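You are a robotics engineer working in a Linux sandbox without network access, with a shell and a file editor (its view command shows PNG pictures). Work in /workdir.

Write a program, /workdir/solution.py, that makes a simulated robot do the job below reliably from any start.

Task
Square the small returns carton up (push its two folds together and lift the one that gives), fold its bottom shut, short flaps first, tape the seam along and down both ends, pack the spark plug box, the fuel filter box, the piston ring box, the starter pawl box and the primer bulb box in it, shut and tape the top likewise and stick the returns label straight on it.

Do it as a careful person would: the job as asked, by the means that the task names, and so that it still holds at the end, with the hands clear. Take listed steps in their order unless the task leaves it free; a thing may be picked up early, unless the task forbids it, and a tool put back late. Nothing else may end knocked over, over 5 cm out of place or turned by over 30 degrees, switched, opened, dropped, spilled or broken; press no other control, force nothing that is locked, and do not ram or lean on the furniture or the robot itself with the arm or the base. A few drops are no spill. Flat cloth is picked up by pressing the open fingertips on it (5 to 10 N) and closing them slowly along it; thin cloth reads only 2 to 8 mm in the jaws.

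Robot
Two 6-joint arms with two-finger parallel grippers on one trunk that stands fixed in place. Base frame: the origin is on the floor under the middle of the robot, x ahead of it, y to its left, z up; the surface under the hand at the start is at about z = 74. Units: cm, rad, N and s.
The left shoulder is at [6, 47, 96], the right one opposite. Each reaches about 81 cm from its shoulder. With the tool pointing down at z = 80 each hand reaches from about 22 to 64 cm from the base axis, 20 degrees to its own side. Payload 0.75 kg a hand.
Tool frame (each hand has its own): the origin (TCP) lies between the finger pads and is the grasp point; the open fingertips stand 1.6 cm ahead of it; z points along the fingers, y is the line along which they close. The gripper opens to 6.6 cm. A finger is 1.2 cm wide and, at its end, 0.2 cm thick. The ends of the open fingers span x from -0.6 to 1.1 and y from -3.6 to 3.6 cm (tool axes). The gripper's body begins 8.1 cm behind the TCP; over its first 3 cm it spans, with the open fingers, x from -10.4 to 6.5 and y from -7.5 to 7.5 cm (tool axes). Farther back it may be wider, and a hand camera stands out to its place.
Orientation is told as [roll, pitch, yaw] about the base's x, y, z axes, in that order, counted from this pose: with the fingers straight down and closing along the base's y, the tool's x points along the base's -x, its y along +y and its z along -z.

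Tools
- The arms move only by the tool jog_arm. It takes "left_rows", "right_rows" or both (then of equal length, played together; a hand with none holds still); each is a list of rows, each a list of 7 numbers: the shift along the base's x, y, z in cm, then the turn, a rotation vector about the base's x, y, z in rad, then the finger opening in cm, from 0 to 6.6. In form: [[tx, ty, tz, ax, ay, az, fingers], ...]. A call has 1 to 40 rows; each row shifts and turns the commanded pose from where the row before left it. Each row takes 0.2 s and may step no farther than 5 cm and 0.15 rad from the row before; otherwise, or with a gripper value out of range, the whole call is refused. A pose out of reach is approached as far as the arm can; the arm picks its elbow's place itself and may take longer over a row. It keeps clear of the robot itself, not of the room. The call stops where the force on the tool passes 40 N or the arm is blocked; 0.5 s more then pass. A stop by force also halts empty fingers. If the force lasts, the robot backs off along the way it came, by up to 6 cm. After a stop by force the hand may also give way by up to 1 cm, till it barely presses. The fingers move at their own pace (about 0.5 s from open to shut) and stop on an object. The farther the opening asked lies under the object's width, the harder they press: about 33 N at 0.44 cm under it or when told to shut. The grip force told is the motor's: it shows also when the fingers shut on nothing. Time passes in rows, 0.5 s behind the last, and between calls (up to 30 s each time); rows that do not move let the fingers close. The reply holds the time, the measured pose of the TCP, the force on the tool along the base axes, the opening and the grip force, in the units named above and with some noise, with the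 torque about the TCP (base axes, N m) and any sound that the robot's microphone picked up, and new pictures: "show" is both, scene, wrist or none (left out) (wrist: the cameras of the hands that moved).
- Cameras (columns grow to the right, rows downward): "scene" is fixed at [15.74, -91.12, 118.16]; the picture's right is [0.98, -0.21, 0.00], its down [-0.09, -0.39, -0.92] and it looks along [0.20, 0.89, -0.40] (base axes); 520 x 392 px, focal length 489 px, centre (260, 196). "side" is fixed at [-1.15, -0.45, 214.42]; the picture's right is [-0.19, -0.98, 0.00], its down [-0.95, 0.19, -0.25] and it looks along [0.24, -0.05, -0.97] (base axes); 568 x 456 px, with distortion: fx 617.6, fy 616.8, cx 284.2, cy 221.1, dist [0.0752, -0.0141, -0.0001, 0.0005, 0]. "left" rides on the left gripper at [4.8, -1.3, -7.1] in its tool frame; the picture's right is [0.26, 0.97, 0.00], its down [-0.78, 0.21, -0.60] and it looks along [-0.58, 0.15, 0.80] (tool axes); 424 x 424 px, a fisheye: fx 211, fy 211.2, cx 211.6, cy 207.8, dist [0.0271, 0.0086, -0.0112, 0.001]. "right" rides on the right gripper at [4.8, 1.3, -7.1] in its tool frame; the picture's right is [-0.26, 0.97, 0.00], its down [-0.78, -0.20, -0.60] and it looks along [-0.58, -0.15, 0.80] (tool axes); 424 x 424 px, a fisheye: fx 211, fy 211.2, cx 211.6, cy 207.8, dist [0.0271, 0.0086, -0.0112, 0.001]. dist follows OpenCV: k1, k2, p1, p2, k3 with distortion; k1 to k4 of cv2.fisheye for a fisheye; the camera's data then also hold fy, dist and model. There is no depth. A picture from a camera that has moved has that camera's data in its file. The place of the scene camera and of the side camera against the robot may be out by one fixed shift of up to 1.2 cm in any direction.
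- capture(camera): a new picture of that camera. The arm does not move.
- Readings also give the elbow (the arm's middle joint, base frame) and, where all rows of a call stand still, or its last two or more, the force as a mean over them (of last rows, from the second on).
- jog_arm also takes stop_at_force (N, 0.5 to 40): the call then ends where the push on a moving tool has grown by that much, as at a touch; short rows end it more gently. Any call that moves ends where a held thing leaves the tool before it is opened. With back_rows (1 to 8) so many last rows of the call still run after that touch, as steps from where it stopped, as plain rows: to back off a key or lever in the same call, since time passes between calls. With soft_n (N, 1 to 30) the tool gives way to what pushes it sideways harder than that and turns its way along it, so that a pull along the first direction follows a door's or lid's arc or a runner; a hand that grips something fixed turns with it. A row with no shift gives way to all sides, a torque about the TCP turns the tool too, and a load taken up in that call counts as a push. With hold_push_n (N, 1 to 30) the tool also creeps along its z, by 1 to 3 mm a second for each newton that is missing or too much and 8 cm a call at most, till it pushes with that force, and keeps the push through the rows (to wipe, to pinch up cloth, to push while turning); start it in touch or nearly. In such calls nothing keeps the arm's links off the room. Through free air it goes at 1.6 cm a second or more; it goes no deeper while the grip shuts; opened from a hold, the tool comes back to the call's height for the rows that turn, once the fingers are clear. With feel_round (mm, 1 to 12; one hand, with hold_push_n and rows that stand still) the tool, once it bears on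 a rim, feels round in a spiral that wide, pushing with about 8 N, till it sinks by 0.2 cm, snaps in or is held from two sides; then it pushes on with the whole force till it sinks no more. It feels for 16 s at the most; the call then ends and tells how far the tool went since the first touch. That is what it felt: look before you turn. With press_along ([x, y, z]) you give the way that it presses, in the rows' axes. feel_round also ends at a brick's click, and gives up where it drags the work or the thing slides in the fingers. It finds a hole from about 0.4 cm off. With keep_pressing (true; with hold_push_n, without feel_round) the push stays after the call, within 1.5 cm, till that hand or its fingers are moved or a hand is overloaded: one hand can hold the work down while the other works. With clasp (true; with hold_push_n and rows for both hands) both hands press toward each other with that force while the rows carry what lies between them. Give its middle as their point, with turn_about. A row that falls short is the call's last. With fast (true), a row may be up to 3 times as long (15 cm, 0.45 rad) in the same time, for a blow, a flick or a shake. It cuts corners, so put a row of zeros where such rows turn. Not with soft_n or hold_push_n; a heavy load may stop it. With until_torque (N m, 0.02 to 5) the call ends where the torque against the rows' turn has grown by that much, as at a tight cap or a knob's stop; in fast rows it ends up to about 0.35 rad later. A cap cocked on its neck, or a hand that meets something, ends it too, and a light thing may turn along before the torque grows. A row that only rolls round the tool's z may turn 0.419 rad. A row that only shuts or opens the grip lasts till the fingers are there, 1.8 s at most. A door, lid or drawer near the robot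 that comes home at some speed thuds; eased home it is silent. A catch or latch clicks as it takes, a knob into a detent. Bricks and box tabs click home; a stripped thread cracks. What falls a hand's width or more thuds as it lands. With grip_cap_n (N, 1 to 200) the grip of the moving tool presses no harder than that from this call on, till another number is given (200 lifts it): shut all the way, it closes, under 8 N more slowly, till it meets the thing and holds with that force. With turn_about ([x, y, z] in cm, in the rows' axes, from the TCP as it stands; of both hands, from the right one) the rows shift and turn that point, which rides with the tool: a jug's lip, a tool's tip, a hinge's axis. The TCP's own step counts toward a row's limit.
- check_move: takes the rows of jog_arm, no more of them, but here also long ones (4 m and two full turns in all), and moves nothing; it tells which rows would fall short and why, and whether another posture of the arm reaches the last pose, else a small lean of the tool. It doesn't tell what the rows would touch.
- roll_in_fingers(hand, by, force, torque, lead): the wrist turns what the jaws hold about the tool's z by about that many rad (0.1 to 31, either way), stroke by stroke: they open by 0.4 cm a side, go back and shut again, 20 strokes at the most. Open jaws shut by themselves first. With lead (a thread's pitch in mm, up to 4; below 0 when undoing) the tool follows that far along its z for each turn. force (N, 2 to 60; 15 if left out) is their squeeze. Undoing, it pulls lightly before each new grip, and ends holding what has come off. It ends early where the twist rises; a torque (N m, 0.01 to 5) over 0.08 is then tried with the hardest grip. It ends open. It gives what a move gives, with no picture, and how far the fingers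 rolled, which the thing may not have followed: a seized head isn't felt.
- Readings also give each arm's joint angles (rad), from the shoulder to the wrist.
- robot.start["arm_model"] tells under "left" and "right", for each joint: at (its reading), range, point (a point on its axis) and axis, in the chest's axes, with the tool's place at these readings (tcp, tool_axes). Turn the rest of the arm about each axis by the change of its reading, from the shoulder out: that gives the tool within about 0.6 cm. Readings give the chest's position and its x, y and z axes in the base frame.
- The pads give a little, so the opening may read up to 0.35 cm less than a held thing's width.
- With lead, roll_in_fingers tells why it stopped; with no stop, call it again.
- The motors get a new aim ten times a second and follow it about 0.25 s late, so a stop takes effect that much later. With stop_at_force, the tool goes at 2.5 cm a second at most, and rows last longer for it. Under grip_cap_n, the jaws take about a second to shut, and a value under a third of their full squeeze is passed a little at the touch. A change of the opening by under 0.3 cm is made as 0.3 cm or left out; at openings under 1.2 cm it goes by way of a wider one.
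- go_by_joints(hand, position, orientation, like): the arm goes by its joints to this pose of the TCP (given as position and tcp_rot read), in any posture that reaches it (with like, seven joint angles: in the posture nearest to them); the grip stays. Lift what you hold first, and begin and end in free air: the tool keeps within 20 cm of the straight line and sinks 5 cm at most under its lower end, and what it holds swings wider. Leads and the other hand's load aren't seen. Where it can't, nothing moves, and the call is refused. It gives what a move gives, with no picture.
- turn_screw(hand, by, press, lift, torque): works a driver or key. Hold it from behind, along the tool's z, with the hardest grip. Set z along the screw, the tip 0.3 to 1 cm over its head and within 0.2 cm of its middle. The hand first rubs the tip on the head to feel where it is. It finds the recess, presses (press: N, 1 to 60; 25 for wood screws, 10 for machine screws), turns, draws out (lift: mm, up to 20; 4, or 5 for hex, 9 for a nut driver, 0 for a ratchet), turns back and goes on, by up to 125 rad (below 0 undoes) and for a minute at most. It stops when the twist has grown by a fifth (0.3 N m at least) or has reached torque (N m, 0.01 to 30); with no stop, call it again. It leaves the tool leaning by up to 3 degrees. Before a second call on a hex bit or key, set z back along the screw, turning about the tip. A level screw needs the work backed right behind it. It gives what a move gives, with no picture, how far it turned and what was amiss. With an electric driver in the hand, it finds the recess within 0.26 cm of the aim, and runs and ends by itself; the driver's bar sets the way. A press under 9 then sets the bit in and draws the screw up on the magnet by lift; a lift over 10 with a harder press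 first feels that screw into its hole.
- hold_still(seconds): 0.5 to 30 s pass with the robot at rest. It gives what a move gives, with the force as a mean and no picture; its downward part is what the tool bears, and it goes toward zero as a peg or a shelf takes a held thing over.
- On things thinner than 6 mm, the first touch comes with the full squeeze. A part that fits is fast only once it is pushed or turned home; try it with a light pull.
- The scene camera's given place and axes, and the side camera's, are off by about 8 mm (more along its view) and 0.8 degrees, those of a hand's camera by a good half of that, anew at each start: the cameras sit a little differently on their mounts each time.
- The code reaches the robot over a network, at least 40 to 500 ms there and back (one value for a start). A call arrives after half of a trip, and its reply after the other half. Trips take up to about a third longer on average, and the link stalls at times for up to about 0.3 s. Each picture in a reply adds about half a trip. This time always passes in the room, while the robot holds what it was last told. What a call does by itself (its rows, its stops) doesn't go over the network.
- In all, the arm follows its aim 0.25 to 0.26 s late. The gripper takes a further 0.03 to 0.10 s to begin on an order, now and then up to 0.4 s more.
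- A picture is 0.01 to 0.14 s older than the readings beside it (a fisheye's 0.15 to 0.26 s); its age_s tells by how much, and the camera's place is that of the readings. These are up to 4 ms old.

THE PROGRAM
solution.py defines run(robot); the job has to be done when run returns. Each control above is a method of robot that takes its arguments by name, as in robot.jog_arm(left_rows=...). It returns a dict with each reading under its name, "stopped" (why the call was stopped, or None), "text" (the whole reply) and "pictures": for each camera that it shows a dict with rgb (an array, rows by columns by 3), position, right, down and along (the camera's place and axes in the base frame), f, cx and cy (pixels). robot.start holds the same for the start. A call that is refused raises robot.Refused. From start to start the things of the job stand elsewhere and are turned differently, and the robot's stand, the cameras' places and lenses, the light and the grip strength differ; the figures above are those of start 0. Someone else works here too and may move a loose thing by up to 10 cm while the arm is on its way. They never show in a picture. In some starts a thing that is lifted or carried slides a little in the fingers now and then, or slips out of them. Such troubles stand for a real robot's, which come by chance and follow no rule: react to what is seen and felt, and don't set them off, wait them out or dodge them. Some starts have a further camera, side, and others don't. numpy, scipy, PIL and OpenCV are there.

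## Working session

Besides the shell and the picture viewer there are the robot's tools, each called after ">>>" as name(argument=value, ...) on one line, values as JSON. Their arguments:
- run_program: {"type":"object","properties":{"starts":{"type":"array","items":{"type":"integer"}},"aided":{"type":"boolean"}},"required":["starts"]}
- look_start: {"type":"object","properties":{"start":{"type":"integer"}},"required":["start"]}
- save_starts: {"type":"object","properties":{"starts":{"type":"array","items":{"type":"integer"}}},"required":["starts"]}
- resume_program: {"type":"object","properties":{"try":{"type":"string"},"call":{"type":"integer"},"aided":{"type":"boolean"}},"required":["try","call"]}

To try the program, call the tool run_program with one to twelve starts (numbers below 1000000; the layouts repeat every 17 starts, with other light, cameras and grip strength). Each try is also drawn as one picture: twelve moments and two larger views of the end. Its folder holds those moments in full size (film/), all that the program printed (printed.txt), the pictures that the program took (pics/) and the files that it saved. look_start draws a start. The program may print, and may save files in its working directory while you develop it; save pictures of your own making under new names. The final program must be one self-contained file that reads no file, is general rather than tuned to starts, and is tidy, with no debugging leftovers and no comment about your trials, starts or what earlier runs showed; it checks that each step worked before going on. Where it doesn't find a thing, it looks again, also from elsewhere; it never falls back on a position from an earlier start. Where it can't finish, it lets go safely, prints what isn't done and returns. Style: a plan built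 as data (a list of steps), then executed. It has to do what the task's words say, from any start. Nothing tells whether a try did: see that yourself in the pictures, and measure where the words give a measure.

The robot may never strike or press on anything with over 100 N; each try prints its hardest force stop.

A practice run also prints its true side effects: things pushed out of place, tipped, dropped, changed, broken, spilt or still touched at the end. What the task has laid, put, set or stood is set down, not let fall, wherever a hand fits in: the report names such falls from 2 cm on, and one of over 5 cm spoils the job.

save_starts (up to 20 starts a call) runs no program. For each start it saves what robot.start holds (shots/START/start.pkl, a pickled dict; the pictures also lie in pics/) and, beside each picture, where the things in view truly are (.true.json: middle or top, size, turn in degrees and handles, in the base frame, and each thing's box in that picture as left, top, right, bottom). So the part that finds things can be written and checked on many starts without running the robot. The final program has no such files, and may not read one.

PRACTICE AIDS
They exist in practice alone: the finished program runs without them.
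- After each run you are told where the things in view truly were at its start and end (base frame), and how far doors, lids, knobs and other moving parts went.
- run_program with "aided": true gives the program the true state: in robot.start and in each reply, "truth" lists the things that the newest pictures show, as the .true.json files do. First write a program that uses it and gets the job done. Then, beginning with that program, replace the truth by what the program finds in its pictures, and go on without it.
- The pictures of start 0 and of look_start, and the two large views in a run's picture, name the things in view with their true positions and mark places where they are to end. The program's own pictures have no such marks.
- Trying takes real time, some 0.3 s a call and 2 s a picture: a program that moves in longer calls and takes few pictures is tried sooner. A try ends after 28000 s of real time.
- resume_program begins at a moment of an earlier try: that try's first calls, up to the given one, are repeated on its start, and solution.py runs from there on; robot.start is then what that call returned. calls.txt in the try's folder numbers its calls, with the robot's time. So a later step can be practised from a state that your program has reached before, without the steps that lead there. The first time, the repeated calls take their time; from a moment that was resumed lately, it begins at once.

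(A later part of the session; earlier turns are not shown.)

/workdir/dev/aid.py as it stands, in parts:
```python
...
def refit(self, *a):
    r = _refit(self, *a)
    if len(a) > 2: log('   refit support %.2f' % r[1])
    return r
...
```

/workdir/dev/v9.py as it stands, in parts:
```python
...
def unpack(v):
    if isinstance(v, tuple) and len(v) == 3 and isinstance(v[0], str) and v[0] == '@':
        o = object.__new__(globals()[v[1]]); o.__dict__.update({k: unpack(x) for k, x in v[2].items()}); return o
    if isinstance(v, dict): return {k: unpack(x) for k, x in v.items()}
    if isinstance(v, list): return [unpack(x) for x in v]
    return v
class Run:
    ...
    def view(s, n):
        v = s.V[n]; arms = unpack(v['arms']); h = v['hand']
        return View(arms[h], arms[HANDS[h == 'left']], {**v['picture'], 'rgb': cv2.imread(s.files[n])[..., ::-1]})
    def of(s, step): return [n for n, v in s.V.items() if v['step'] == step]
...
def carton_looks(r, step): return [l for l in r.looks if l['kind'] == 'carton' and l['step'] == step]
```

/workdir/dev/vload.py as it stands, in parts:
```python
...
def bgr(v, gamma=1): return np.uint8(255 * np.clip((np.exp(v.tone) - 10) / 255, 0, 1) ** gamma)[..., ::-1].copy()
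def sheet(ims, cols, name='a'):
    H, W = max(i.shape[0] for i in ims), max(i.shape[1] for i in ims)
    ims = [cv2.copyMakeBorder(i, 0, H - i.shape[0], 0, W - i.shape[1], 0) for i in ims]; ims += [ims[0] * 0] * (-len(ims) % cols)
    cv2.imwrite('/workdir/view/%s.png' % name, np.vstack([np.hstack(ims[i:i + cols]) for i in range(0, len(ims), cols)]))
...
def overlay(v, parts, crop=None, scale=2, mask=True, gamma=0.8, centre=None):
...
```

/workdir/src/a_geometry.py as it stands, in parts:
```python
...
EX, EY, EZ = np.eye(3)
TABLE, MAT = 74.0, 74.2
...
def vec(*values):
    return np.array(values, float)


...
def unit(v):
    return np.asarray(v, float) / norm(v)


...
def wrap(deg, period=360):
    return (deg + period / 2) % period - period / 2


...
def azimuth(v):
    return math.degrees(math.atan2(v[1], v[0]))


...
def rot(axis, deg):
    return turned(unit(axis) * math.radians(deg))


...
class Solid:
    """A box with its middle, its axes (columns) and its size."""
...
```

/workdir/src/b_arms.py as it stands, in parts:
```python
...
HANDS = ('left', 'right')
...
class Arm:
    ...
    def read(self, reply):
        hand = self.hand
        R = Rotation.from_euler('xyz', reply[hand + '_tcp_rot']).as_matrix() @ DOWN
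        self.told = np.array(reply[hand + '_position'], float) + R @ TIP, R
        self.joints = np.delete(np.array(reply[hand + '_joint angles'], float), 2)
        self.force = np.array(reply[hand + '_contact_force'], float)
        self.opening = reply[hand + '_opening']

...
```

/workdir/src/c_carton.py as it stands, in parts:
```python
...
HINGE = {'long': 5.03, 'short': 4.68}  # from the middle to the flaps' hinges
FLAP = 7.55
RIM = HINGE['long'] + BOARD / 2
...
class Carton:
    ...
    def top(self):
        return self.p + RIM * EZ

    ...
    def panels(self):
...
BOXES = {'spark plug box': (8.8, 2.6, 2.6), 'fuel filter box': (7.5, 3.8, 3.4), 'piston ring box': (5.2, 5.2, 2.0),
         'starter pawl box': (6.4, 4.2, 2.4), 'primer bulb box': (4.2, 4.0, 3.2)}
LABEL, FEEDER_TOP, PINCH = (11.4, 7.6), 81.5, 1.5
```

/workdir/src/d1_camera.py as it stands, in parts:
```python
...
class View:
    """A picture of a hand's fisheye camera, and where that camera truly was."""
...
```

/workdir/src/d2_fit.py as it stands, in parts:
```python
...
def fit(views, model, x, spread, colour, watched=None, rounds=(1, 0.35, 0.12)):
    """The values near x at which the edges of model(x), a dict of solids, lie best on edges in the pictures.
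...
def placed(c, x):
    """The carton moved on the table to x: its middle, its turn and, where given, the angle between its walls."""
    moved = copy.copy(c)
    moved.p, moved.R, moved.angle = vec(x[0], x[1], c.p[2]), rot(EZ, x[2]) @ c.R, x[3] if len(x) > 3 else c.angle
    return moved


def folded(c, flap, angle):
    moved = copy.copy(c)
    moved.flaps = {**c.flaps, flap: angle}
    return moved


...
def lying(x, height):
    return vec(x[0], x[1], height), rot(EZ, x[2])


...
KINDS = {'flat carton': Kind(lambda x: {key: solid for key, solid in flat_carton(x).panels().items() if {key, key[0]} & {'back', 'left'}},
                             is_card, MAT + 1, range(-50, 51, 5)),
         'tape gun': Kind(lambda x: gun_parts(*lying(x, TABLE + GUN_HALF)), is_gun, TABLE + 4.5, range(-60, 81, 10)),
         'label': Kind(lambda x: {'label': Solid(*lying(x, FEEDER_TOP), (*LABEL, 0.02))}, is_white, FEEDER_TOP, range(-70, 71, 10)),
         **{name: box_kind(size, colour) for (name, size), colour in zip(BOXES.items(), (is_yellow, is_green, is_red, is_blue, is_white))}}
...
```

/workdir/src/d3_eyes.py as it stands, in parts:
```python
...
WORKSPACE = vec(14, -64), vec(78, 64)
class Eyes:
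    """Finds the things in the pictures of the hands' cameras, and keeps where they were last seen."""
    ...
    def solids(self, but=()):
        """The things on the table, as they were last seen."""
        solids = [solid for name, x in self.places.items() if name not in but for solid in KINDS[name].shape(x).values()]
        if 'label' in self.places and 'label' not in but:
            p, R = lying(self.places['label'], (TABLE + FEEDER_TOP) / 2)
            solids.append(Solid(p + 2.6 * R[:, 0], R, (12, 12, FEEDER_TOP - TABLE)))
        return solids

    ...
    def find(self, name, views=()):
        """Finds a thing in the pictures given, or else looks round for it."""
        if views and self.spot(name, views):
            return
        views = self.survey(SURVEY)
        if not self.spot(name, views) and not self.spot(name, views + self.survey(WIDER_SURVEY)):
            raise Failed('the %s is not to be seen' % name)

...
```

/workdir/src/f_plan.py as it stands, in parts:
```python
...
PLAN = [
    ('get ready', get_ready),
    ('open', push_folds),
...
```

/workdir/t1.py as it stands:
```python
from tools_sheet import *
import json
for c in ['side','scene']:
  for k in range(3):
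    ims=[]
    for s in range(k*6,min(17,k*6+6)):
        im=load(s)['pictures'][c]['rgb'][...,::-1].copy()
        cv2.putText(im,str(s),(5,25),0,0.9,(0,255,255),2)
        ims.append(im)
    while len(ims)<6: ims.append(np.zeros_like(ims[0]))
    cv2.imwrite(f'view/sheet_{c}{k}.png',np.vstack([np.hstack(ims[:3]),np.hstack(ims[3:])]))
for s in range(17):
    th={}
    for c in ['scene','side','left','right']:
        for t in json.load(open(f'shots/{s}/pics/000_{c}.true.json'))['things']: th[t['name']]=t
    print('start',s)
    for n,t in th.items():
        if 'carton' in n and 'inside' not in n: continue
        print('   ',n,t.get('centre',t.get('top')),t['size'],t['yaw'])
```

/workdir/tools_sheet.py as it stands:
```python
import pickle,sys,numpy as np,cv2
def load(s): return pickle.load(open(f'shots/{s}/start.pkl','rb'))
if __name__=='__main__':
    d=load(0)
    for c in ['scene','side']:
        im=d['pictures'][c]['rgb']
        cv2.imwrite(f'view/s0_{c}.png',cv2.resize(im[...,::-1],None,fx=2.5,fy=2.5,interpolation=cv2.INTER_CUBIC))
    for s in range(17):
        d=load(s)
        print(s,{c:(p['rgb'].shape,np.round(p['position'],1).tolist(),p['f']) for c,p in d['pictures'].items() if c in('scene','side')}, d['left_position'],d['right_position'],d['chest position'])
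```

```bash
cd /workdir && cat dev/aid.py; cat mock.py; cat dry.sh; cat dev/v9.py
```

```text
import pickle, glob, os, time, traceback
np.set_printoptions(precision=1, suppress=True, linewidth=250)
MOCK = False
class Log:
    calls = 0; step = ''; views = {}; looks = []; notes = []; last_views = []; near = {}; file = None; truth = {}
def log(*a):
    if MOCK:
        if Log.loud: print(*a)
        return
    if Log.file is None: Log.file = open('log.txt', 'w')
    print(*a, file=Log.file, flush=True)
def note(*a):
    t = ' '.join(map(str, a)); Log.notes.append(t); log('  *', t)
def names(r): return {t['name'].replace('small returns ', ''): t for t in r.get('truth') or []}
_call = Hands.call
def call(self, name, **a):
    Log.calls += 1
    try: r = _call(self, name, **a)
    except Failed as e: note('REFUSED', name, str(e)[:120]); raise
    Log.last = r if 'left_tcp_rot' in r else {**Log.last, **r}; Log.truth = names(r)
    if name in ('jog_arm', 'go_by_joints', 'hold_still'):
        s = []
        for h in HANDS:
            if h + '_rows' in a or a.get('hand') == h:
                A = self[h]; (p, R), (q, S) = A.aim, A.pose
                s.append('%s%s e%s r%.0f F%s o%.2f' % (h[0], q, q - p, math.degrees(norm(rotvec(S @ R.T))), np.round(A.force).astype(int), A.opening))
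        extra = [l for l in r['text'].split('\n') if not l.startswith(('time', 'left_', 'right_', 'chest', 'left joints', 'right joints', 'truth', 'stops so far', 'stopped in'))]
        log('#%d t%.0f' % (Log.calls, r['time']), name[:3], ' '.join(s), r['stopped'] or '', ' | '.join(extra)[:200])
        odd = [l for l in extra if l and (not l.startswith('heard') or set(re.findall('[a-z]+', l)) - {'heard', 'rip', 'snap'})]
        if r['stopped'] or odd: note('#%d' % Log.calls, (r['stopped'] or '')[:60], ' | '.join(odd)[:80])
    return r
Hands.call = call
_solve = Hands.solve
def solve(self, hand, pose, near):
    q, m = inverse(hand, *pose, near)
    if m < 0 or np.abs(q - near).max() > 0.7: log('WARN', hand, pose[0], 'margin %.2f' % m, near, q)
    return _solve(self, hand, pose, near)
Hands.solve = solve
_swing = Hands.swing
def swing(self, *a, **k):
    Log.rooms = []; t = time.process_time(); r = _swing(self, *a, **k)
    if len(Log.rooms) > 1: log('   detour', len(Log.rooms), '%.1f -> %.1f' % (Log.rooms[0], max(Log.rooms)), '%.1fs' % (time.process_time() - t))
    if max(Log.rooms) < -0.5: note('tight swing %.1f' % max(Log.rooms))
    return r
_room = Hands.room
def room(self, *a):
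    Log.rooms.append(_room(self, *a)); return Log.rooms[-1]
Hands.room = room
Hands.swing = swing

def views(self, *hands):
    out, Log.last_views = [], []
    for h in hands or HANDS:
        if MOCK: continue
        H = self.hands; pic = H.call('capture', camera=h)['pictures'][h]; out.append(View(H[h], H[HANDS[h == 'left']], pic))
        Log.views[Log.calls] = dict(step=Log.step, hand=h, picture={k: v for k, v in pic.items() if k != 'rgb'}, arms={k: pack(H[k]) for k in HANDS}, truth=Log.truth, mat=self.mat,
                                    carton=pack(Log.job.carton), held=Log.job.held, sum=int(pic['rgb'].sum()))
        Log.last_views.append(Log.calls); log('#%d view %s' % (Log.calls, h))
    return out
Eyes.views = views
def seen():
    T = {}
    for n in Log.last_views: T.update(Log.views[n]['truth'])
    return T
def true_carton(c, T):
    c = copy.deepcopy(c); seam0 = azimuth(c.seam)
    if len([n for n in T if n.startswith('carton') and 'leaflet' not in n]) < 4: return None
    for w in ('left', 'right', 'back'):
        t = T.get('carton %s wall' % w)
        if t and c.angle > 30:
            if (np.array(t['centre']) - c.p) @ c.wall(w)[1] < 0: c = c.facing(seam0 + 180)
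            break
    ang = [t['now'] if 'back' not in n else 180 - t['now'] for n, t in T.items() if n.endswith(' wall')]
    if ang: c.angle = float(np.mean(ang))
    for w in WALLS:
        for e, en in ((-1, 'bottom'), (1, 'top')):
            t = T.get('carton %s %s flap' % (w, en))
            if t: c.flaps[w, e] = t['now']
    p0, R0 = c.p, c.R
    def res(x):
        c.p, c.R = p0 + x[:3], turned(x[3:]) @ R0; r = list(x * 1e-3); P = c.panels()
        for w in WALLS:
            t = T.get('carton %s wall' % w)
            if t: r += list(P[w].p - t['centre'])
            for e, en in ((-1, 'bottom'), (1, 'top')):
                t = T.get('carton %s %s flap' % (w, en))
                if t: r += list(c.flap(w, e)[0] - t['pivot']) + list(P[w, e].p - t['centre'])
        return r
    r = least_squares(res, np.zeros(6)); res(r.x)
    return c.facing(seam0)
def tell(c): return '%s az%.1f a%.1f tilt%.0f %s' % (c.p, azimuth(c.R[:, 0]), c.angle, math.degrees(math.acos(min(1, abs(c.R[2, 2])))), ' '.join('%s%s%d' % (w[0], 'bt'[e > 0], a) for (w, e), a in c.flaps.items() if abs(a) > 2))
_find_carton = find_carton
def find_carton(views, c, flaps, *a, **k):
    if MOCK: return c, 0.5
    r, s = _find_carton(views, c, flaps, *a, **k); t = true_carton(r, seen())
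    Log.looks.append(dict(kind='carton', step=Log.step, views=Log.last_views, guess=pack(c), flaps=flaps, found=pack(r), support=s, true=pack(t)))
    log('   SEEN', tell(r), 'support %.2f' % s, '\n   TRUE', t and tell(t), '\n   GUESS', tell(c))
    if t:
        e = (r.p - t.p - Log.shift)[:2]; dy = wrap(azimuth(r.seam) - azimuth(t.seam)); df = max([r.flaps[f] - t.flaps[f] for f in flaps], key=abs, default=0)
        Log.notes.append('a%.0f' % t.angle + ''.join('/%.0f' % t.flaps[f] for f in flaps))
        if norm(e) > 0.5 or abs(dy) > 2.5 or abs(r.angle - t.angle) > 4 or abs(df) > 4: note('MISSEEN', e, 'yaw%.0f ang%.0f flap%.0f s%.2f' % (dy, r.angle - t.angle, df, s))
    return r, s
def true_gun(T, prior):
    t = T.get('red tape gun')
    if not t or 'handles' not in t: return None
    c = np.array(t['centre'], float); h = np.array(t['handles'][0], float)
    def res(x):
        G = turned(x) @ prior
        return [*((c + G @ vec(-9.34, -1.70, 0) - h) / 0.05), (math.degrees(math.acos(np.clip(G[2, 2], -1, 1))) - t.get('tilt', 0)) / 0.3,
                wrap(azimuth(G[:, 0]) - t['yaw']) / 0.3 * math.hypot(G[0, 0], G[1, 0]), *(x / 0.5)]
    return c + Log.shift, turned(least_squares(res, vec(0.01, 0.01, 0.01)).x) @ prior
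_find_held_gun = find_held_gun
def find_held_gun(views, pose, held, around):
    if MOCK: return held, 0.5
    r, s = _find_held_gun(views, pose, held, around); q, S = pose; t = true_gun(seen(), S @ r[1])
    t = t and (S.T @ (t[0] + t[1] @ ROLLER - q), S.T @ t[1])
    Log.looks.append(dict(kind='gun', step=Log.step, views=Log.last_views, guess=held, pose=pose, found=r, support=s, true=t, around=pack(Log.job.carton)))
    f = lambda h: h and '%s %s' % (h[0], np.degrees(rotvec(h[1] * vec(1, -1, -1))))
    log('   HELD', f(r), 'support %.2f' % s, 'true', f(t))
    if t and norm(t[0] - r[0]) > 0.5: note('GUN MISSEEN', r[0] - t[0], 's%.2f' % s)
    return (t if t and TRUE_GUN else r), s
Log.shift = np.zeros(3)
TRUE_NAME = {'tape gun': 'red tape gun', 'label': 'returns label'}
def thing_error(name, x, T):
    if name == 'flat carton':
        t = T.get('carton back wall'); return t and vec(*(flat_carton(x).panels()['back'].p - t['centre'] - Log.shift)[:2], wrap(x[2] - azimuth(-np.array(t['axis'])), 180))
    t = T.get(TRUE_NAME.get(name, name))
    return t and vec(*(x[:2] - t['centre'][:2] - Log.shift[:2]), wrap(x[2] - t['yaw'] - 90 * (name == 'label'), 90 if name[:2] in ('pi', 'pr') else 180))
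_still = Eyes.still_there
def still_there(self, name, *hands):
    if MOCK: return True
    old = self.places[name]; r = _still(self, name, *hands); e = thing_error(name, self.places[name], seen())
    Log.looks.append(dict(kind='thing', name=name, step=Log.step, views=Log.last_views, guess=old, found=self.places[name], places=dict(self.places)))
    log('   THING', name, old, '->', self.places[name], 'error', e)
    if e is not None and (norm(e[:2]) > 0.4 or abs(e[2]) > 3): note('THING MISSEEN', name, e)
    if not r: note('moved', name[:6], self.places[name] - old)
    return r
Eyes.still_there = still_there
_redness = Eyes.redness
def redness(self, *a):
    if MOCK: return 0.1, -0.5
    r = _redness(self, *a); log('   redness', r)
    if r[0] - r[1] < 0.4: note('red %.2f %.2f' % tuple(r))
    return r
Eyes.redness = redness
_refit = Kind.refit
def refit(self, *a):
    r = _refit(self, *a)
    if len(a) > 2: log('   refit support %.2f' % r[1])
    return r
Kind.refit = refit
def after_ready(job):
    T = {}
    for v in Log.views.values(): T.update(v['truth'])
    E = {n: thing_error(n, x, T) for n, x in job.eyes.places.items()}
    if E.get('tape gun') is not None: Log.shift = vec(*np.median([e[:2] for e in E.values() if e is not None], axis=0), 0)
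    log('   mat', job.eyes.mat, 'shift', Log.shift, job.eyes.places, E, {h: (np.degrees(job.hands[h].offset), job.hands[h].mount[3:], job.hands[h].foot) for h in HANDS})
    note('mat', job.eyes.mat[:2].round(), *['MIS %s %s' % (n, e - Log.shift) for n, e in E.items() if e is not None and (norm((e - Log.shift)[:2]) > 0.4 or abs(e[2]) > 3)])
_go = Roller.go
def go(self, *points, **k):
    m = _go(self, *points, **k); job = self.job
    if MOCK: return m
    line = '     cmd %s aside %.1f kin %s Mz %.2f' % (np.array(points[-1]), self.aside, np.round(m, 2).tolist(), job.hands['right'].pose[1][:, 2] @ Log.last['right_moment'])
    if TRACE:
        job.eyes.views('left'); T = seen(); t = true_gun(T, job.hands['right'].pose[1] @ job.held[1]); c = true_carton(job.carton, T)
        if t and c: d = t[0] + t[1] @ ROLLER - c.top - Log.shift; line += ' true %s carton moved %s %.1f' % (np.round([d @ c.seam, d[2], d @ c.across], 2).tolist(), c.p + Log.shift - job.carton.p, azimuth(c.seam) - azimuth(job.carton.seam))
    log(line)
    return m
Roller.go = go

def key(r): return '%08.2f_%s' % (r['time'], '_'.join('%.0f' % v for v in (*r['left_position'], *r['right_position'])))
def pack(v):
    if type(v).__name__ in globals() and type(v) is globals()[type(v).__name__] and hasattr(v, '__dict__'):
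        return ('@', type(v).__name__, {k: pack(x) for k, x in v.__dict__.items() if k not in ('robot', 'obstacles')})
    if isinstance(v, dict): return {k: pack(x) for k, x in v.items()}
    if isinstance(v, list): return [pack(x) for x in v]
    return copy.deepcopy(v)
def unpack(v):
    if isinstance(v, tuple) and len(v) == 3 and isinstance(v[0], str) and v[0] == '@':
        o = object.__new__(globals()[v[1]]); o.__dict__.update({k: unpack(x) for k, x in v[2].items()}); return o
    if isinstance(v, dict): return {k: unpack(x) for k, x in v.items()}
    if isinstance(v, list): return [unpack(x) for x in v]
    return v
def thaw(job, state):
    robot = job.hands.robot; fresh = {h: job.hands[h].__dict__ for h in HANDS}
    job.__dict__.update(unpack(state).__dict__); job.hands.robot = robot; job.hands.obstacles = job.obstacles; job.eyes.hands = job.hands
    for h, a in job.hands.arms.items():
        for k, v in fresh[h].items(): a.__dict__.setdefault(k, v)
        a.read(robot.start)
def run(robot):
    Log.last = robot.start; done = -1; job = Job(robot)
    if robot.start['time'] > 0.5:
        fs = sorted(glob.glob('/workdir/state/*.pkl'), key=lambda f: (f.split('/')[-1][9:-4] != key(robot.start)[9:], abs(float(f.split('/')[-1][:8]) - robot.start['time']), -os.path.getmtime(f)))
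        state, name, Log.calls, Log.shift = pickle.load(open(fs[0], 'rb'))
        print('resumed after', name, fs[0].split('/')[-1] == key(robot.start) + '.pkl')
        thaw(job, state); done = [s[0] for s in PLAN].index(name)
    Log.hands = job.hands; Log.job = job; Log.sent0 = {h: job.hands[h].sent for h in HANDS}; out = []
    for name, step, *args in PLAN[done + 1:]:
        Log.step, Log.notes = name, []
        try: execute(job, name, step, args) if 'execute' in globals() else step(job, *args)
        except Exception as e:
            log(traceback.format_exc()); out.append('\nFAILED %s #%d: %r %s' % (name, Log.calls, e, '; '.join(Log.notes))); break
        if name == PLAN[0][0] and not MOCK: after_ready(job)
        if MOCK: Log.notes += ['%s%.1f' % kv for kv in Log.near.items() if kv[1] < 1.5]; Log.near = {}
        else:
            job.hands.call('hold_still', seconds=0.5)
            pickle.dump((pack(job), name, Log.calls, Log.shift), open('/workdir/state/%s.pkl' % key(Log.last), 'wb'))
        log('== %s: call %d t%.0f' % (name, Log.calls, Log.last['time']))
        if Log.notes: out.append('%s[%s]' % (name[:7], '; '.join(Log.notes)))
        if name == STOP: break
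    print(' '.join(out), 'END %s #%d t%.0f' % (name, Log.calls, Log.last['time']))
    if not MOCK: pickle.dump((Log.views, Log.looks, Log.shift), open('views.pkl', 'wb'))
_best_grasp = best_grasp
def best_grasp(job, name):
    t = time.process_time(); r = _best_grasp(job, name); log('   grasp', r, '%.1fs' % (time.process_time() - t))
    if MOCK and (r[1][0] % 90 or r[1][1] != 24 or r[1][2] or r[2]): note(*r[1], 'B' * r[2])
    return r
"""kinematic dry run of solution.py:  python mock.py LAYOUT [v]"""
import sys,pickle,glob,numpy as np,os
from scipy.spatial.transform import Rotation as Rot
import solution as S
from solution import *
S.MOCK=True; S.Log.loud=len(sys.argv)>2
mat,places=pickle.load(open('view/layouts.pkl','rb'))[int(sys.argv[1])]
S.calibrate=lambda views:({h:FLAWS*0 for h in HANDS},mat,0.1)
def spot(self,name,views,near=None): self.places[name]=places[name]; return True
Eyes.spot=spot; Eyes.find=lambda self,name,views=():spot(self,name,views)
_row_to = Arm.row_to
def row_to(self, q, grip):
    def low(k, v): Log.near[k] = min(Log.near.get(k, 99), v)
    h = self.hand; p, R = forward(h, q); e, w, _ = links(h, q); hp=hand_points(grip)
    pts = p + hp @ R.T; back = pts[hp[:, 2] < -6]; E=Log.job.eyes
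    low('lim', 10 * min((q - LOW).min(), (HIGH - q).min())+.5); low('reach', 60.8 - norm(w - shoulder(h))); low('sh', 14 - weight_moments(h, q, self.load)[1])
    if E.places:
        for n,s in zip(('plat','table','board'),E.obstacles()): low(n, min(s.distance(back).min(), s.distance(np.array([e, (e + w) / 2, w])).min() - 3))
        for n,x in E.places.items():
            if n!='flat carton' and n not in Log.step and not (n=='tape gun' and Log.step[:3] in('gun','bac')) and not (n=='label' and 'label' in Log.step):
                low(n[:5],min(s.distance(pts).min() for s in E.solids(but=[k for k in E.places if k!=n])))
                c=Log.job.carton
    o = Log.hands['left' if h == 'right' else 'right']; op = o.aim[0] + hand_points(o.grip)[::2] @ o.aim[1].T
    low('hands', np.linalg.norm(pts[::2, None] - op, axis=-1).min())
    return _row_to(self, q, grip)
Arm.row_to = row_to
class R:
    class Refused(Exception): pass
    def __init__(s):
        s.start=pickle.load(open('shots/%s/start.pkl'%sys.argv[1],'rb')); s.t=0
        s.q={h:np.delete(np.array(s.start[h+'_joint angles']),2) for h in S.HANDS}; s.g={h:6.6 for h in S.HANDS}; s.c=None
    def reply(s):
        r=dict(time=s.t,stopped=None,text='',pictures={})
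        for h in S.HANDS:
            p,M=S.forward(h,s.q[h]); w=2.2 if Log.step[:3] in('gun','hol','tap','bac') and h=='right' else BOXES[Log.step][1] if Log.step in BOXES else 0
            r.update({h+'_position':p-M@S.TIP,h+'_tcp_rot':Rot.from_matrix(M@S.DOWN).as_euler('xyz'),h+'_joint angles':np.insert(s.q[h],2,0),h+'_contact_force':[0,0,0],h+'_opening':max(w,s.g[h]),h+'_gripper_force':0,h+'_moment':[0,0,0]})
        return r
    def jog_arm(s,**k):
        A=S.Log.hands
        if s.c is None: s.c={h:S.inverse(h,*S.Log.sent0[h],s.q[h])[0] for h in S.HANDS}
        for h in S.HANDS:
            for row in k.get(h+'_rows',[]):
                assert np.linalg.norm(row[:3])<=5 and np.linalg.norm(row[3:6])<=0.15 and 0<=row[6]<=6.6,row
                p,M=S.forward(h,s.c[h]); M2=Rot.from_rotvec(row[3:6]).as_matrix()@M
                s.c[h]=S.inverse(h,p-M@S.TIP+row[:3]+M2@S.TIP,M2,s.c[h])[0]; s.g[h]=row[6]
                m=S.weight_moments(h,s.q[h],A[h].load); b=0.92*(S.FRICTION+S.LOADED*abs(m)); z=s.c[h]+S.SAG*m; s.q[h]=np.clip(s.q[h],z-b,z+b)
        s.t+=0.5+0.2*len(k.get('left_rows',k.get('right_rows'))); r=s.reply()
        if Log.step[:3]=='tap': r['text']='heard: rip'
        return r
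    def go_by_joints(s,hand,position,orientation,like):
        if s.c is None: s.c={h:S.inverse(h,*S.Log.sent0[h],s.q[h])[0] for h in S.HANDS}
        s.c[hand]=np.delete(np.array(like),2); s.q[hand]=s.c[hand].copy(); return s.reply()
    def hold_still(s,seconds): s.t+=seconds; return s.reply()
S.run(R())
for l in ${@:-1 2 3 4 5 6 7 8 9 10 11}; do echo $l; done | xargs -P 2 -I{} sh -c 'echo "{}: $(python mock.py {} 2>&1 | tail -4 | sed -E "s/[a-z0-9]+\[lim1\.[0-9]\] //g")"'
# the last left views of each 059 run, cropped on the carton
exec(open('/workdir/dev/vload.py').read())
def unpack(v):
    if isinstance(v, tuple) and len(v) == 3 and isinstance(v[0], str) and v[0] == '@':
        o = object.__new__(globals()[v[1]]); o.__dict__.update({k: unpack(x) for k, x in v[2].items()}); return o
    if isinstance(v, dict): return {k: unpack(x) for k, x in v.items()}
    if isinstance(v, list): return [unpack(x) for x in v]
    return v
class Run:
    def __init__(s, run, start):
        s.d = '/workdir/runs/%03d_start%d' % (run, start); V, s.looks, s.shift = pickle.load(open(s.d + '/views.pkl', 'rb')); s.V = V
        s.files = {}
        fs = sorted(glob.glob(s.d + '/pics/*_left.png') + glob.glob(s.d + '/pics/*_right.png'))
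        sums = {int(cv2.imread(f).sum()): f for f in fs}
        for n, v in V.items(): s.files[n] = sums.get(v['sum'])
    def view(s, n):
        v = s.V[n]; arms = unpack(v['arms']); h = v['hand']
        return View(arms[h], arms[HANDS[h == 'left']], {**v['picture'], 'rgb': cv2.imread(s.files[n])[..., ::-1]})
    def of(s, step): return [n for n, v in s.V.items() if v['step'] == step]
def strip(v, c, part, k=9, half=5):
    """rectified picture of the top (part 0) or an end wall (+1 near / -1 far), seam running left-right"""
    t = np.arange(-half * k, half * k)[:, None, None] / k
    if part == 0: s = np.arange(-12 * k, 12 * k)[None, :, None] / k; P = c.top + s * c.seam + t * c.across
    else:
        h = np.arange(-1 * k, 8 * k)[None, :, None] / k; m, out, along, _ = [w for w in (c.wall('left'), c.wall('right')) if w[1] @ c.seam * part > 0][0]
        P = m + out * BOARD + (RIM - h) * EZ + t * along * np.sign(along @ c.across)
    im = np.exp(sample(v.tone, v.project(P))) - 10
    im = im * (150 / np.median(im[..., 0]))
    return np.uint8(np.clip(im, 0, 255))[..., ::-1]
def carton_looks(r, step): return [l for l in r.looks if l['kind'] == 'carton' and l['step'] == step]
```

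```bash
cd /workdir && cat dev/vload.py; cat dev/t1.py; ls runs | tail -30; python - <<'E'
import json,glob
f=sorted(glob.glob('/workdir/shots/1/pics/*scene*.true.json'))[0]
t=json.load(open(f)); t=t if isinstance(t,list) else t.get('things',t)
for x in t: print(x['name'],x.get('centre'),x.get('size'))
E
```

```text
import pickle, glob, time, sys, os
for _f in ['a_geometry', 'b_arms', 'c_carton'] + [os.path.basename(f)[:-3] for f in sorted(glob.glob('/workdir/src/d[12]_*.py'))]: exec(compile(open('/workdir/src/%s.py' % _f).read(), _f, 'exec'))
np.set_printoptions(precision=2, suppress=True, linewidth=200)
def arm_of(s, h, cal=None):
    a = object.__new__(Arm); a.hand = h; a.joints = s['joints'][h]; a.told = s['told'][h]; a.opening = s['opening'][h]
    a.calibrate(cal[h] if cal else FLAWS * 0); return a
def shots(start): return pickle.load(open(glob.glob('/workdir/runs/05[789]_start%d/shots.pkl' % start)[0], 'rb'))
def bgr(v, gamma=1): return np.uint8(255 * np.clip((np.exp(v.tone) - 10) / 255, 0, 1) ** gamma)[..., ::-1].copy()
def sheet(ims, cols, name='a'):
    H, W = max(i.shape[0] for i in ims), max(i.shape[1] for i in ims)
    ims = [cv2.copyMakeBorder(i, 0, H - i.shape[0], 0, W - i.shape[1], 0) for i in ims]; ims += [ims[0] * 0] * (-len(ims) % cols)
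    cv2.imwrite('/workdir/view/%s.png' % name, np.vstack([np.hstack(ims[i:i + cols]) for i in range(0, len(ims), cols)]))
def view_of(s, cal):
    return View(arm_of(s, s['hand'], cal), arm_of(s, [h for h in HANDS if h != s['hand']][0], cal), s['picture'])
def overlay(v, parts, crop=None, scale=2, mask=True, gamma=0.8, centre=None):
    im = bgr(v, gamma)
    if mask: im[(v.clear < .5) & ((np.indices(v.clear.shape).sum(0) % 4) == 0)] = (255, 0, 255)
    im = cv2.resize(im, None, fx=scale, fy=scale, interpolation=cv2.INTER_CUBIC)
    if parts:
        px = v.project(seen_marks(v, parts, list(parts))[0](parts))
        for p in px: cv2.circle(im, tuple(np.rint((p + .5) * scale - .5).astype(int)), 1 if scale > 1.4 else 0, (255, 255, 0), -1)
    if crop:
        c = (v.project(np.mean([p.p for p in parts.values()], 0) if centre is None else centre) * scale).astype(int); n = int(crop * scale); c = np.clip(c - n // 2, 0, len(im) - n); im = im[c[1]:c[1] + n, c[0]:c[0] + n]
    return im
exec(open('/workdir/dev/v9.py').read())
for st in (11,7,1):
    r=Run(61,st)
    print(st,' '.join('%s%.2f'%(l['step'][:3],l['support']) for l in r.looks if l['kind']=='carton'))
    print(st,' '.join('%s%.2f'%(l['step'][:3],l['support']) for l in r.looks if l['kind']=='gun'))
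057_start1
057_start2
057_start3
058_start10
058_start11
058_start4
058_start5
058_start6
058_start7
058_start8
058_start9
059_start1
059_start10
059_start12
059_start13
059_start16
059_start2
059_start3
059_start7
060_start1
060_start10
060_start11
060_start4
060_start6
060_start7
060_start8
060_start9
061_start1
061_start11
061_start7
small returns carton [41.2, 9.1, 74.4] [22.0, 10.1, 0.4]
spark plug box [42.3, 30.4, 75.4] [8.8, 2.6, 2.6]
small returns carton inside None [20.8, 13.8]
fuel filter box [34.1, 49.3, 75.7] [7.5, 3.8, 3.4]
piston ring box [31.2, -24.3, 75.0] [5.2, 5.2, 2.0]
starter pawl box [35.1, -42.3, 75.2] [6.4, 4.2, 2.4]
primer bulb box [41.1, -24.6, 75.6] [4.2, 4.0, 3.2]
returns label [53.1, 40.4, 81.5] [7.6, 11.4, 0.0]
small returns carton back wall [38.2, -5.6, 75.3] None
small returns carton back bottom flap [29.5, -3.9, 75.3] None
small returns carton left bottom flap [33.5, 14.2, 75.0] None
small returns carton left wall [41.8, 12.5, 75.0] None
small returns carton back top flap [46.9, -7.4, 75.3] None
small returns carton front bottom flap [32.4, 10.8, 74.4] None
small returns carton left top flap [50.2, 10.8, 75.0] None
small returns carton front top flap [49.9, 7.3, 74.4] None
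```

```bash
cd /workdir && cat > dev/t1.py <<'E'
exec(open('/workdir/dev/v9.py').read())
def flapfit(views,c,flap,ds):
    tries=[fit(views, lambda x: folded(c, flap, x[0]).panels(), [c.flaps[flap] + d], [5], is_card, [flap], (1, 0.3)) for d in ds]
    return ' '.join('%.0f:%.2f/%d'%(t[0][0],t[1],t[2]) for t in tries)
for st in (11,7,1):
    r=Run(61,st)
    for step in ('back1','round1','back1b','back2','back2b','long1','long2'):
        l=carton_looks(r,step)[-1]; c=unpack(l['found']); V=[r.view(n) for n in l['views']]
        sup=lambda c: fit(V, lambda x: placed(c, x).panels(), vec(*c.p[:2], 0, c.angle), (1.2, 1.2, 7, 2), is_card, rounds=(0.15,))[1]
        both=lambda a: folded(folded(c,('front',c.up),a),('back',c.up),a)
        print(st,step,'shut %.2f tent %.2f'%(sup(both(90)),sup(both(51))), '|',flapfit(V,both(90),('front',c.up),(0,-12,-24,-38)),'|',flapfit(V,both(90),('back',c.up),(0,-12,-24,-38)))
    for step in ('straight','over'):
        l=carton_looks(r,step)[-1]; c=unpack(l['found']); V=[r.view(n) for n in l['views']]
        o=copy.deepcopy(c); o.R=rot(c.seam,180)@c.R; o.p=vec(*c.p[:2],MAT+(RIM if o.up>0 else HINGE['long']+FLAP))
        sup=lambda c: fit(V, lambda x: placed(c, x).panels(), vec(*c.p[:2], 0, c.angle), (1.2, 1.2, 7, 2), is_card, rounds=(0.15,))[1]
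        print(st,step,'as is %.2f other way %.2f'%(sup(c),sup(o)))
E
time python dev/t1.py
```

```text
11 back1 shut 0.40 tent 0.38 | 88:0.26/143 88:0.26/142 52:0.34/148 51:0.35/147 | 90:0.35/111 78:0.29/140 64:0.20/140 49:0.15/140
11 round1 shut 0.40 tent 0.36 | 91:0.34/113 78:0.30/140 77:0.30/140 46:0.12/140 | 88:0.25/142 78:0.26/138 53:0.32/147 53:0.32/147
11 back1b shut 0.40 tent 0.36 | 100:0.30/80 78:0.28/137 54:0.32/149 54:0.31/149 | 91:0.30/113 77:0.30/138 77:0.30/138 44:0.14/140
11 back2 shut 0.42 tent 0.35 | 86:0.31/126 73:0.33/128 74:0.33/128 52:0.25/130 | 86:0.35/136 86:0.35/136 67:0.35/136 51:0.36/140
11 back2b shut 0.37 tent 0.33 | 92:0.27/104 74:0.33/126 74:0.33/126 41:0.21/130 | 70:0.37/136 70:0.37/136 69:0.37/136 53:0.36/138
11 long1 shut 0.35 tent 0.44 | 95:0.22/105 78:0.19/136 48:0.56/147 49:0.57/147 | 96:0.25/73 86:0.17/138 62:0.27/140 50:0.33/140
11 long2 shut 0.37 tent 0.50 | 93:0.22/104 66:0.29/128 66:0.30/128 50:0.46/128 | 96:0.32/81 73:0.28/136 52:0.54/140 51:0.53/140
11 straight as is 0.41 other way 0.26
11 over as is 0.47 other way 0.36
7 back1 shut 0.41 tent 0.35 | 99:0.29/79 78:0.23/132 56:0.34/141 57:0.34/141 | 90:0.38/112 78:0.29/129 64:0.18/131 43:0.14/131
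7 round1 shut 0.39 tent 0.35 | 91:0.35/112 78:0.31/134 65:0.20/134 45:0.13/136 | 79:0.27/134 79:0.27/134 55:0.39/146 55:0.38/146
7 back1b shut 0.39 tent 0.35 | 78:0.28/132 78:0.28/132 56:0.32/143 55:0.32/142 | 91:0.34/112 78:0.32/134 78:0.32/134 65:0.18/135
7 back2 shut 0.40 tent 0.35 | 86:0.31/124 75:0.33/124 75:0.33/124 45:0.23/126 | 86:0.35/132 85:0.36/132 73:0.35/134 50:0.36/136
7 back2b shut 0.38 tent 0.34 | 93:0.28/98 74:0.32/126 74:0.33/126 55:0.21/126 | 92:0.28/111 71:0.37/134 71:0.38/134 53:0.35/136
7 long1 shut 0.36 tent 0.44 | 93:0.21/125 79:0.22/131 49:0.50/145 49:0.51/145 | 95:0.15/77 85:0.12/131 62:0.29/131 46:0.40/130
7 long2 shut 0.36 tent 0.47 | 92:0.25/103 79:0.19/126 65:0.31/126 52:0.53/126 | 97:0.31/80 65:0.27/136 52:0.52/136 51:0.53/136
7 straight as is 0.44 other way 0.26
7 over as is 0.47 other way 0.37
1 back1 shut 0.48 tent 0.42 | 101:0.30/80 77:0.27/135 53:0.40/147 53:0.40/147 | 90:0.52/113 78:0.39/139 78:0.39/139 47:0.24/140
1 round1 shut 0.45 tent 0.39 | 91:0.44/114 79:0.38/140 65:0.28/140 47:0.22/140 | 79:0.31/134 78:0.31/134 54:0.37/145 54:0.39/147
1 back1b shut 0.44 tent 0.41 | 78:0.33/139 77:0.33/139 53:0.41/149 53:0.40/149 | 91:0.40/114 77:0.38/138 77:0.38/138 47:0.24/140
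1 back2 shut 0.45 tent 0.36 | 87:0.35/126 74:0.36/126 74:0.36/126 54:0.27/126 | 87:0.36/132 86:0.37/134 70:0.37/136 50:0.39/138
1 back2b shut 0.41 tent 0.35 | 91:0.38/96 75:0.38/126 75:0.39/126 56:0.23/128 | 84:0.28/134 72:0.39/136 71:0.39/136 51:0.38/136
1 long1 shut 0.38 tent 0.50 | 93:0.22/133 79:0.19/135 51:0.60/147 51:0.60/147 | 91:0.23/109 75:0.20/137 62:0.38/137 53:0.51/138
1 long2 shut 0.40 tent 0.49 | 93:0.25/100 87:0.21/126 64:0.33/128 53:0.48/128 | 92:0.21/134 77:0.23/136 50:0.57/140 50:0.56/140
1 straight as is 0.47 other way 0.31
1 over as is 0.54 other way 0.41
real	0m6.975s
user	0m10.412s
sys	0m0.245s
```

```bash
cd /workdir && cat > dev/t1.py <<'E'
exec(open('/workdir/dev/v9.py').read()); exec(open('/workdir/src/d3_eyes.py').read())
import sys
for run,st in [(60,4),(60,6),(60,8),(60,9),(60,10),(61,1),(61,7),(61,11)]:
    r=Run(run,st); ns=r.of('get ready')[-4:]
    l=[l for l in r.looks if l['kind']=='thing'][0]; places=l['places']
    nxt=r.V[l['views'][0]]; cal=unpack(nxt['arms']); V=[]
    for n in ns:
        v=r.V[n]; arms=unpack(v['arms'])
        for h in HANDS:
            for k in ('offset','mount','foot','longer','tilt'): setattr(arms[h],k,getattr(cal[h],k))
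        V.append(View(arms[v['hand']],arms[HANDS[v['hand']=='left']],{**v['picture'],'rgb':cv2.imread(r.files[n])[...,::-1]}))
    E=Eyes(None); E.mat=nxt['mat']; E.places=places; out=[]
    for name in list(BOXES)+['tape gun']:
        skip=E.solids(but=[name])+[Solid(E.mat,np.eye(3),(31,41,1))]*(KINDS[name].colour is is_green)
        x,s=KINDS[name].find(V,*WORKSPACE,skip)
        y,t=KINDS[name].find(V,*WORKSPACE,skip+list(KINDS[name].shape(places[name]).values()))
        out.append('%s %.2f/%.2f%s'%(name[:4],s,t,'' if t<0.2 else y.round()))
    print(st,' '.join(out))
E
time python dev/t1.py
```

```text
4 spar 0.50/0.00 fuel 0.69/0.16 pist 0.54/0.18 star 0.72/0.00 prim 0.47/0.20 tape 0.51/0.05
6 spar 0.53/0.00 fuel 0.65/0.14 pist 0.74/0.17 star 0.67/0.00 prim 0.49/0.12 tape 0.52/0.06
8 spar 0.72/0.00 fuel 0.58/0.15 pist 0.66/0.19 star 0.62/0.00 prim 0.56/0.12 tape 0.54/0.08
9 spar 0.49/0.00 fuel 0.53/0.00 pist 0.67/0.14 star 0.56/0.00 prim 0.47/0.14 tape 0.56/0.08
10 spar 0.62/0.00 fuel 0.77/0.28[ 36. -20.   0.] pist 0.70/0.23[ 39. -65.  67.] star 0.50/0.00 prim 0.50/0.17 tape 0.55/0.08
1 spar 0.74/0.00 fuel 0.60/0.31[ 53. -13.  90.] pist 0.72/0.21[ 37. -63.  65.] star 0.63/0.00 prim 0.49/0.22[ 52.  47. 161.] tape 0.54/0.09
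7 spar 0.57/0.00 fuel 0.75/0.12 pist 0.56/0.23[ 36. -64.  65.] star 0.64/0.00 prim 0.62/0.19 tape 0.56/0.05
11 spar 0.57/0.06 fuel 0.54/0.10 pist 0.65/0.18 star 0.63/0.12 prim 0.56/0.14 tape 0.58/0.05
real	0m51.695s
user	0m48.178s
sys	0m5.750s
```

```bash
cd /workdir && cat > dev/t2.py <<'E'
exec(open('/workdir/dev/v9.py').read())
ims=[]
for st in (11,1):
    r=Run(61,st); ns=r.of('label1')+r.of('label2'); print(ns,[r.V[n]['hand'][0] for n in ns])
    for n in ns[1:2]+ns[4:]: ims.append(cv2.resize(bgr(r.view(n),0.8),None,fx=.8,fy=.8,interpolation=cv2.INTER_AREA))
    ims.append(ims[0]*0)
sheet(ims,4)
E
python dev/t2.py
```

```text
[668, 676, 678, 679, 684, 685, 687, 688, 705, 706] ['l', 'l', 'l', 'r', 'l', 'r', 'l', 'r', 'l', 'r']
[665, 673, 675, 676, 682, 683, 685, 686, 703, 704] ['l', 'l', 'l', 'r', 'l', 'r', 'l', 'r', 'l', 'r']
```

View /workdir/view/a.png

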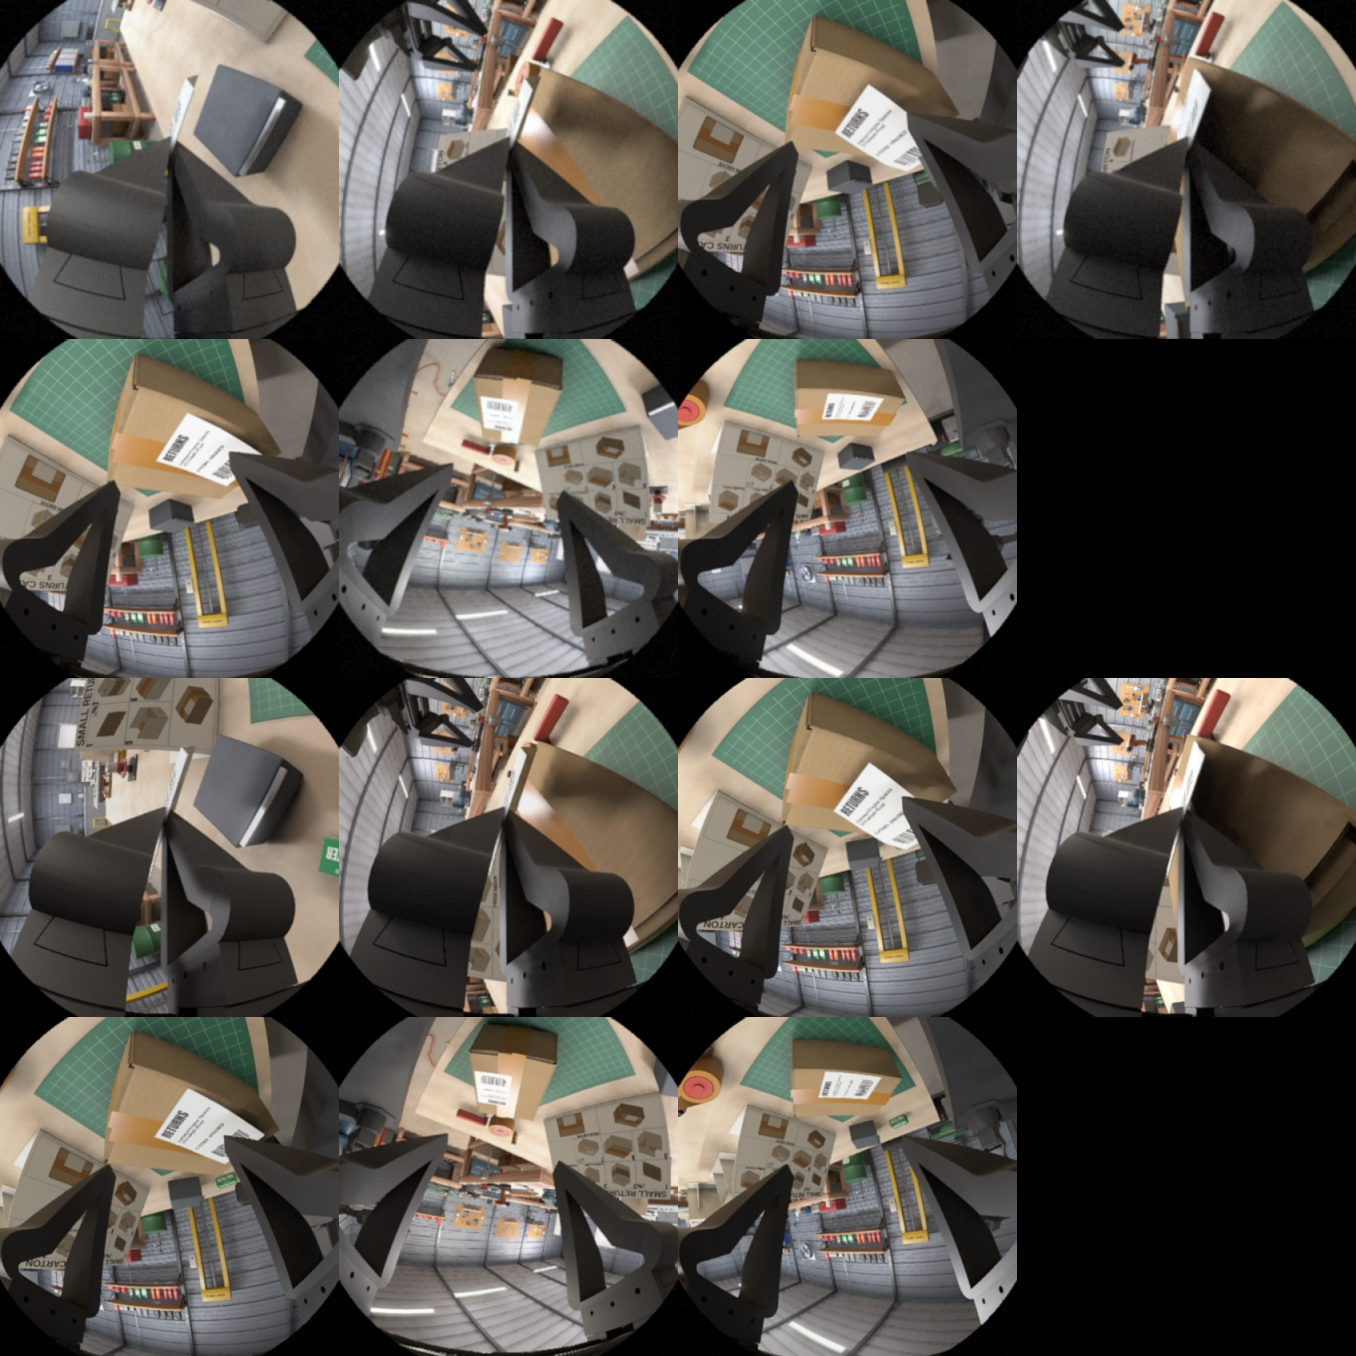

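```bash
cd /workdir && cat > dev/t2.py <<'E'
exec(open('/workdir/dev/v9.py').read())
ims=[]
def hanging(tip, way, x):
    """x: aside, turn, onward, drop, pitch"""
    R = rot(EZ, azimuth(way) + x[1]); S = R @ rot(EY, x[4])
    return {'label': Solid(tip + R @ vec(x[2], x[0], x[3]) + 3.5 * S[:, 0], S, (7, LABEL[1], 0.02))}
for st in (11,7,1):
    r=Run(61,st); ns=r.of('label1')+r.of('label2')
    v=r.view(ns[1]); l=[l for l in r.looks if l['kind']=='thing' and l['name']=='label'][-1]
    print(st,'feeder', KINDS['label'].refit([v],l['found'],0.6)[1])
    c=unpack(carton_looks(r,'label2')[0]['found'])
    for n in (ns[5],):
        v=r.view(n); p,R=v.other.pose; way=unit(R[:,2]*vec(1,1,0))
        T=r.V[n]['truth'].get('returns label'); print({k:T[k] for k in T if k not in('name','box')} if T else None)
        for y0 in (0,8):
            x,s,m=fit([v],lambda x:hanging(p,way,x),(0,y0,2.6,-0.9,30),(0.6,5,0.5,0.4,4),is_white,rounds=(1,.5,.25,.12))
            print('  hang',x,round(s,2),m,'way-seam',wrap(azimuth(way)-azimuth(c.seam),180))
        ims.append(overlay(v,hanging(p,way,x),200,2))
    V=[r.view(n) for n in ns[-2:]]
    model=lambda x:{'label':Solid(*lying(x,c.top[2]+0.1),(*LABEL,0.02))}
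    x0=vec(*(c.top-3.4*c.across)[:2],azimuth(c.seam))
    x,s,m=fit(V,model,x0,(1,1,6),is_white); T=r.V[ns[-1]]['truth'].get('returns label')
    print('  top',x-x0,round(s,2),m,'true',T and (np.array(T['centre'])+r.shift-vec(*x0[:2],0),wrap(T['yaw']+90-x0[2],180)))
    ims.append(overlay(V[0],model(x),200,2))
    V=[r.view(n) for n in ns[2:4]]; print('  absent',fit(V,model,x0,(1,1,6),is_white)[1])
sheet(ims,3)
E
python dev/t2.py
```

```text
11 feeder 0.06260892748832703
{'centre': [39.9, -0.4, 88.5], 'size': [7.6, 11.4, 0.0], 'yaw': -144.0, 'tilt': 26, 'foot_top_z': [86.3, 90.6]}
  hang [ 0.11 -0.44  3.01 -0.51 28.78] 0.71 55 way-seam 0.26229002147223923
  hang [-0.01  0.17  3.08 -0.35 30.01] 0.71 54 way-seam 0.26229002147223923
  top [ 0.36  0.71 -0.51] 0.63 84 true (array([ 0.29,  0.83, 84.7 ]), np.float64(-0.9704162672657048))
  absent 0.08725184202194214
7 feeder 0.04776911810040474
{'centre': [33.7, -0.2, 88.4], 'size': [7.6, 11.4, 0.0], 'yaw': -144.0, 'tilt': 26, 'foot_top_z': [86.2, 90.5]}
  hang [-0.22  1.06  3.1  -0.47 28.59] 0.77 51 way-seam 0.16128264832408945
  hang [-0.2   0.96  3.1  -0.46 28.67] 0.77 51 way-seam 0.16128264832408945
  top [-0.01  0.53  0.8 ] 0.72 84 true (array([-0.05,  0.43, 84.7 ]), np.float64(0.6073257267575229))
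  absent 0.07931263744831085
1 feeder 0.042161330580711365
{'centre': [37.4, -0.1, 88.5], 'size': [7.6, 11.4, 0.0], 'yaw': -146.0, 'tilt': 26, 'foot_top_z': [86.4, 90.7]}
  hang [-0.04 -0.43  2.94 -0.5  28.94] 0.74 53 way-seam -0.07612971688706693
  hang [-0.12 -0.19  2.95 -0.4  29.57] 0.74 53 way-seam -0.07612971688706693
  top [-0.22  0.15 -0.56] 0.74 84 true (array([-0.18,  0.17, 84.7 ]), np.float64(-1.0541064208084663))
  absent 0.09302523732185364
```

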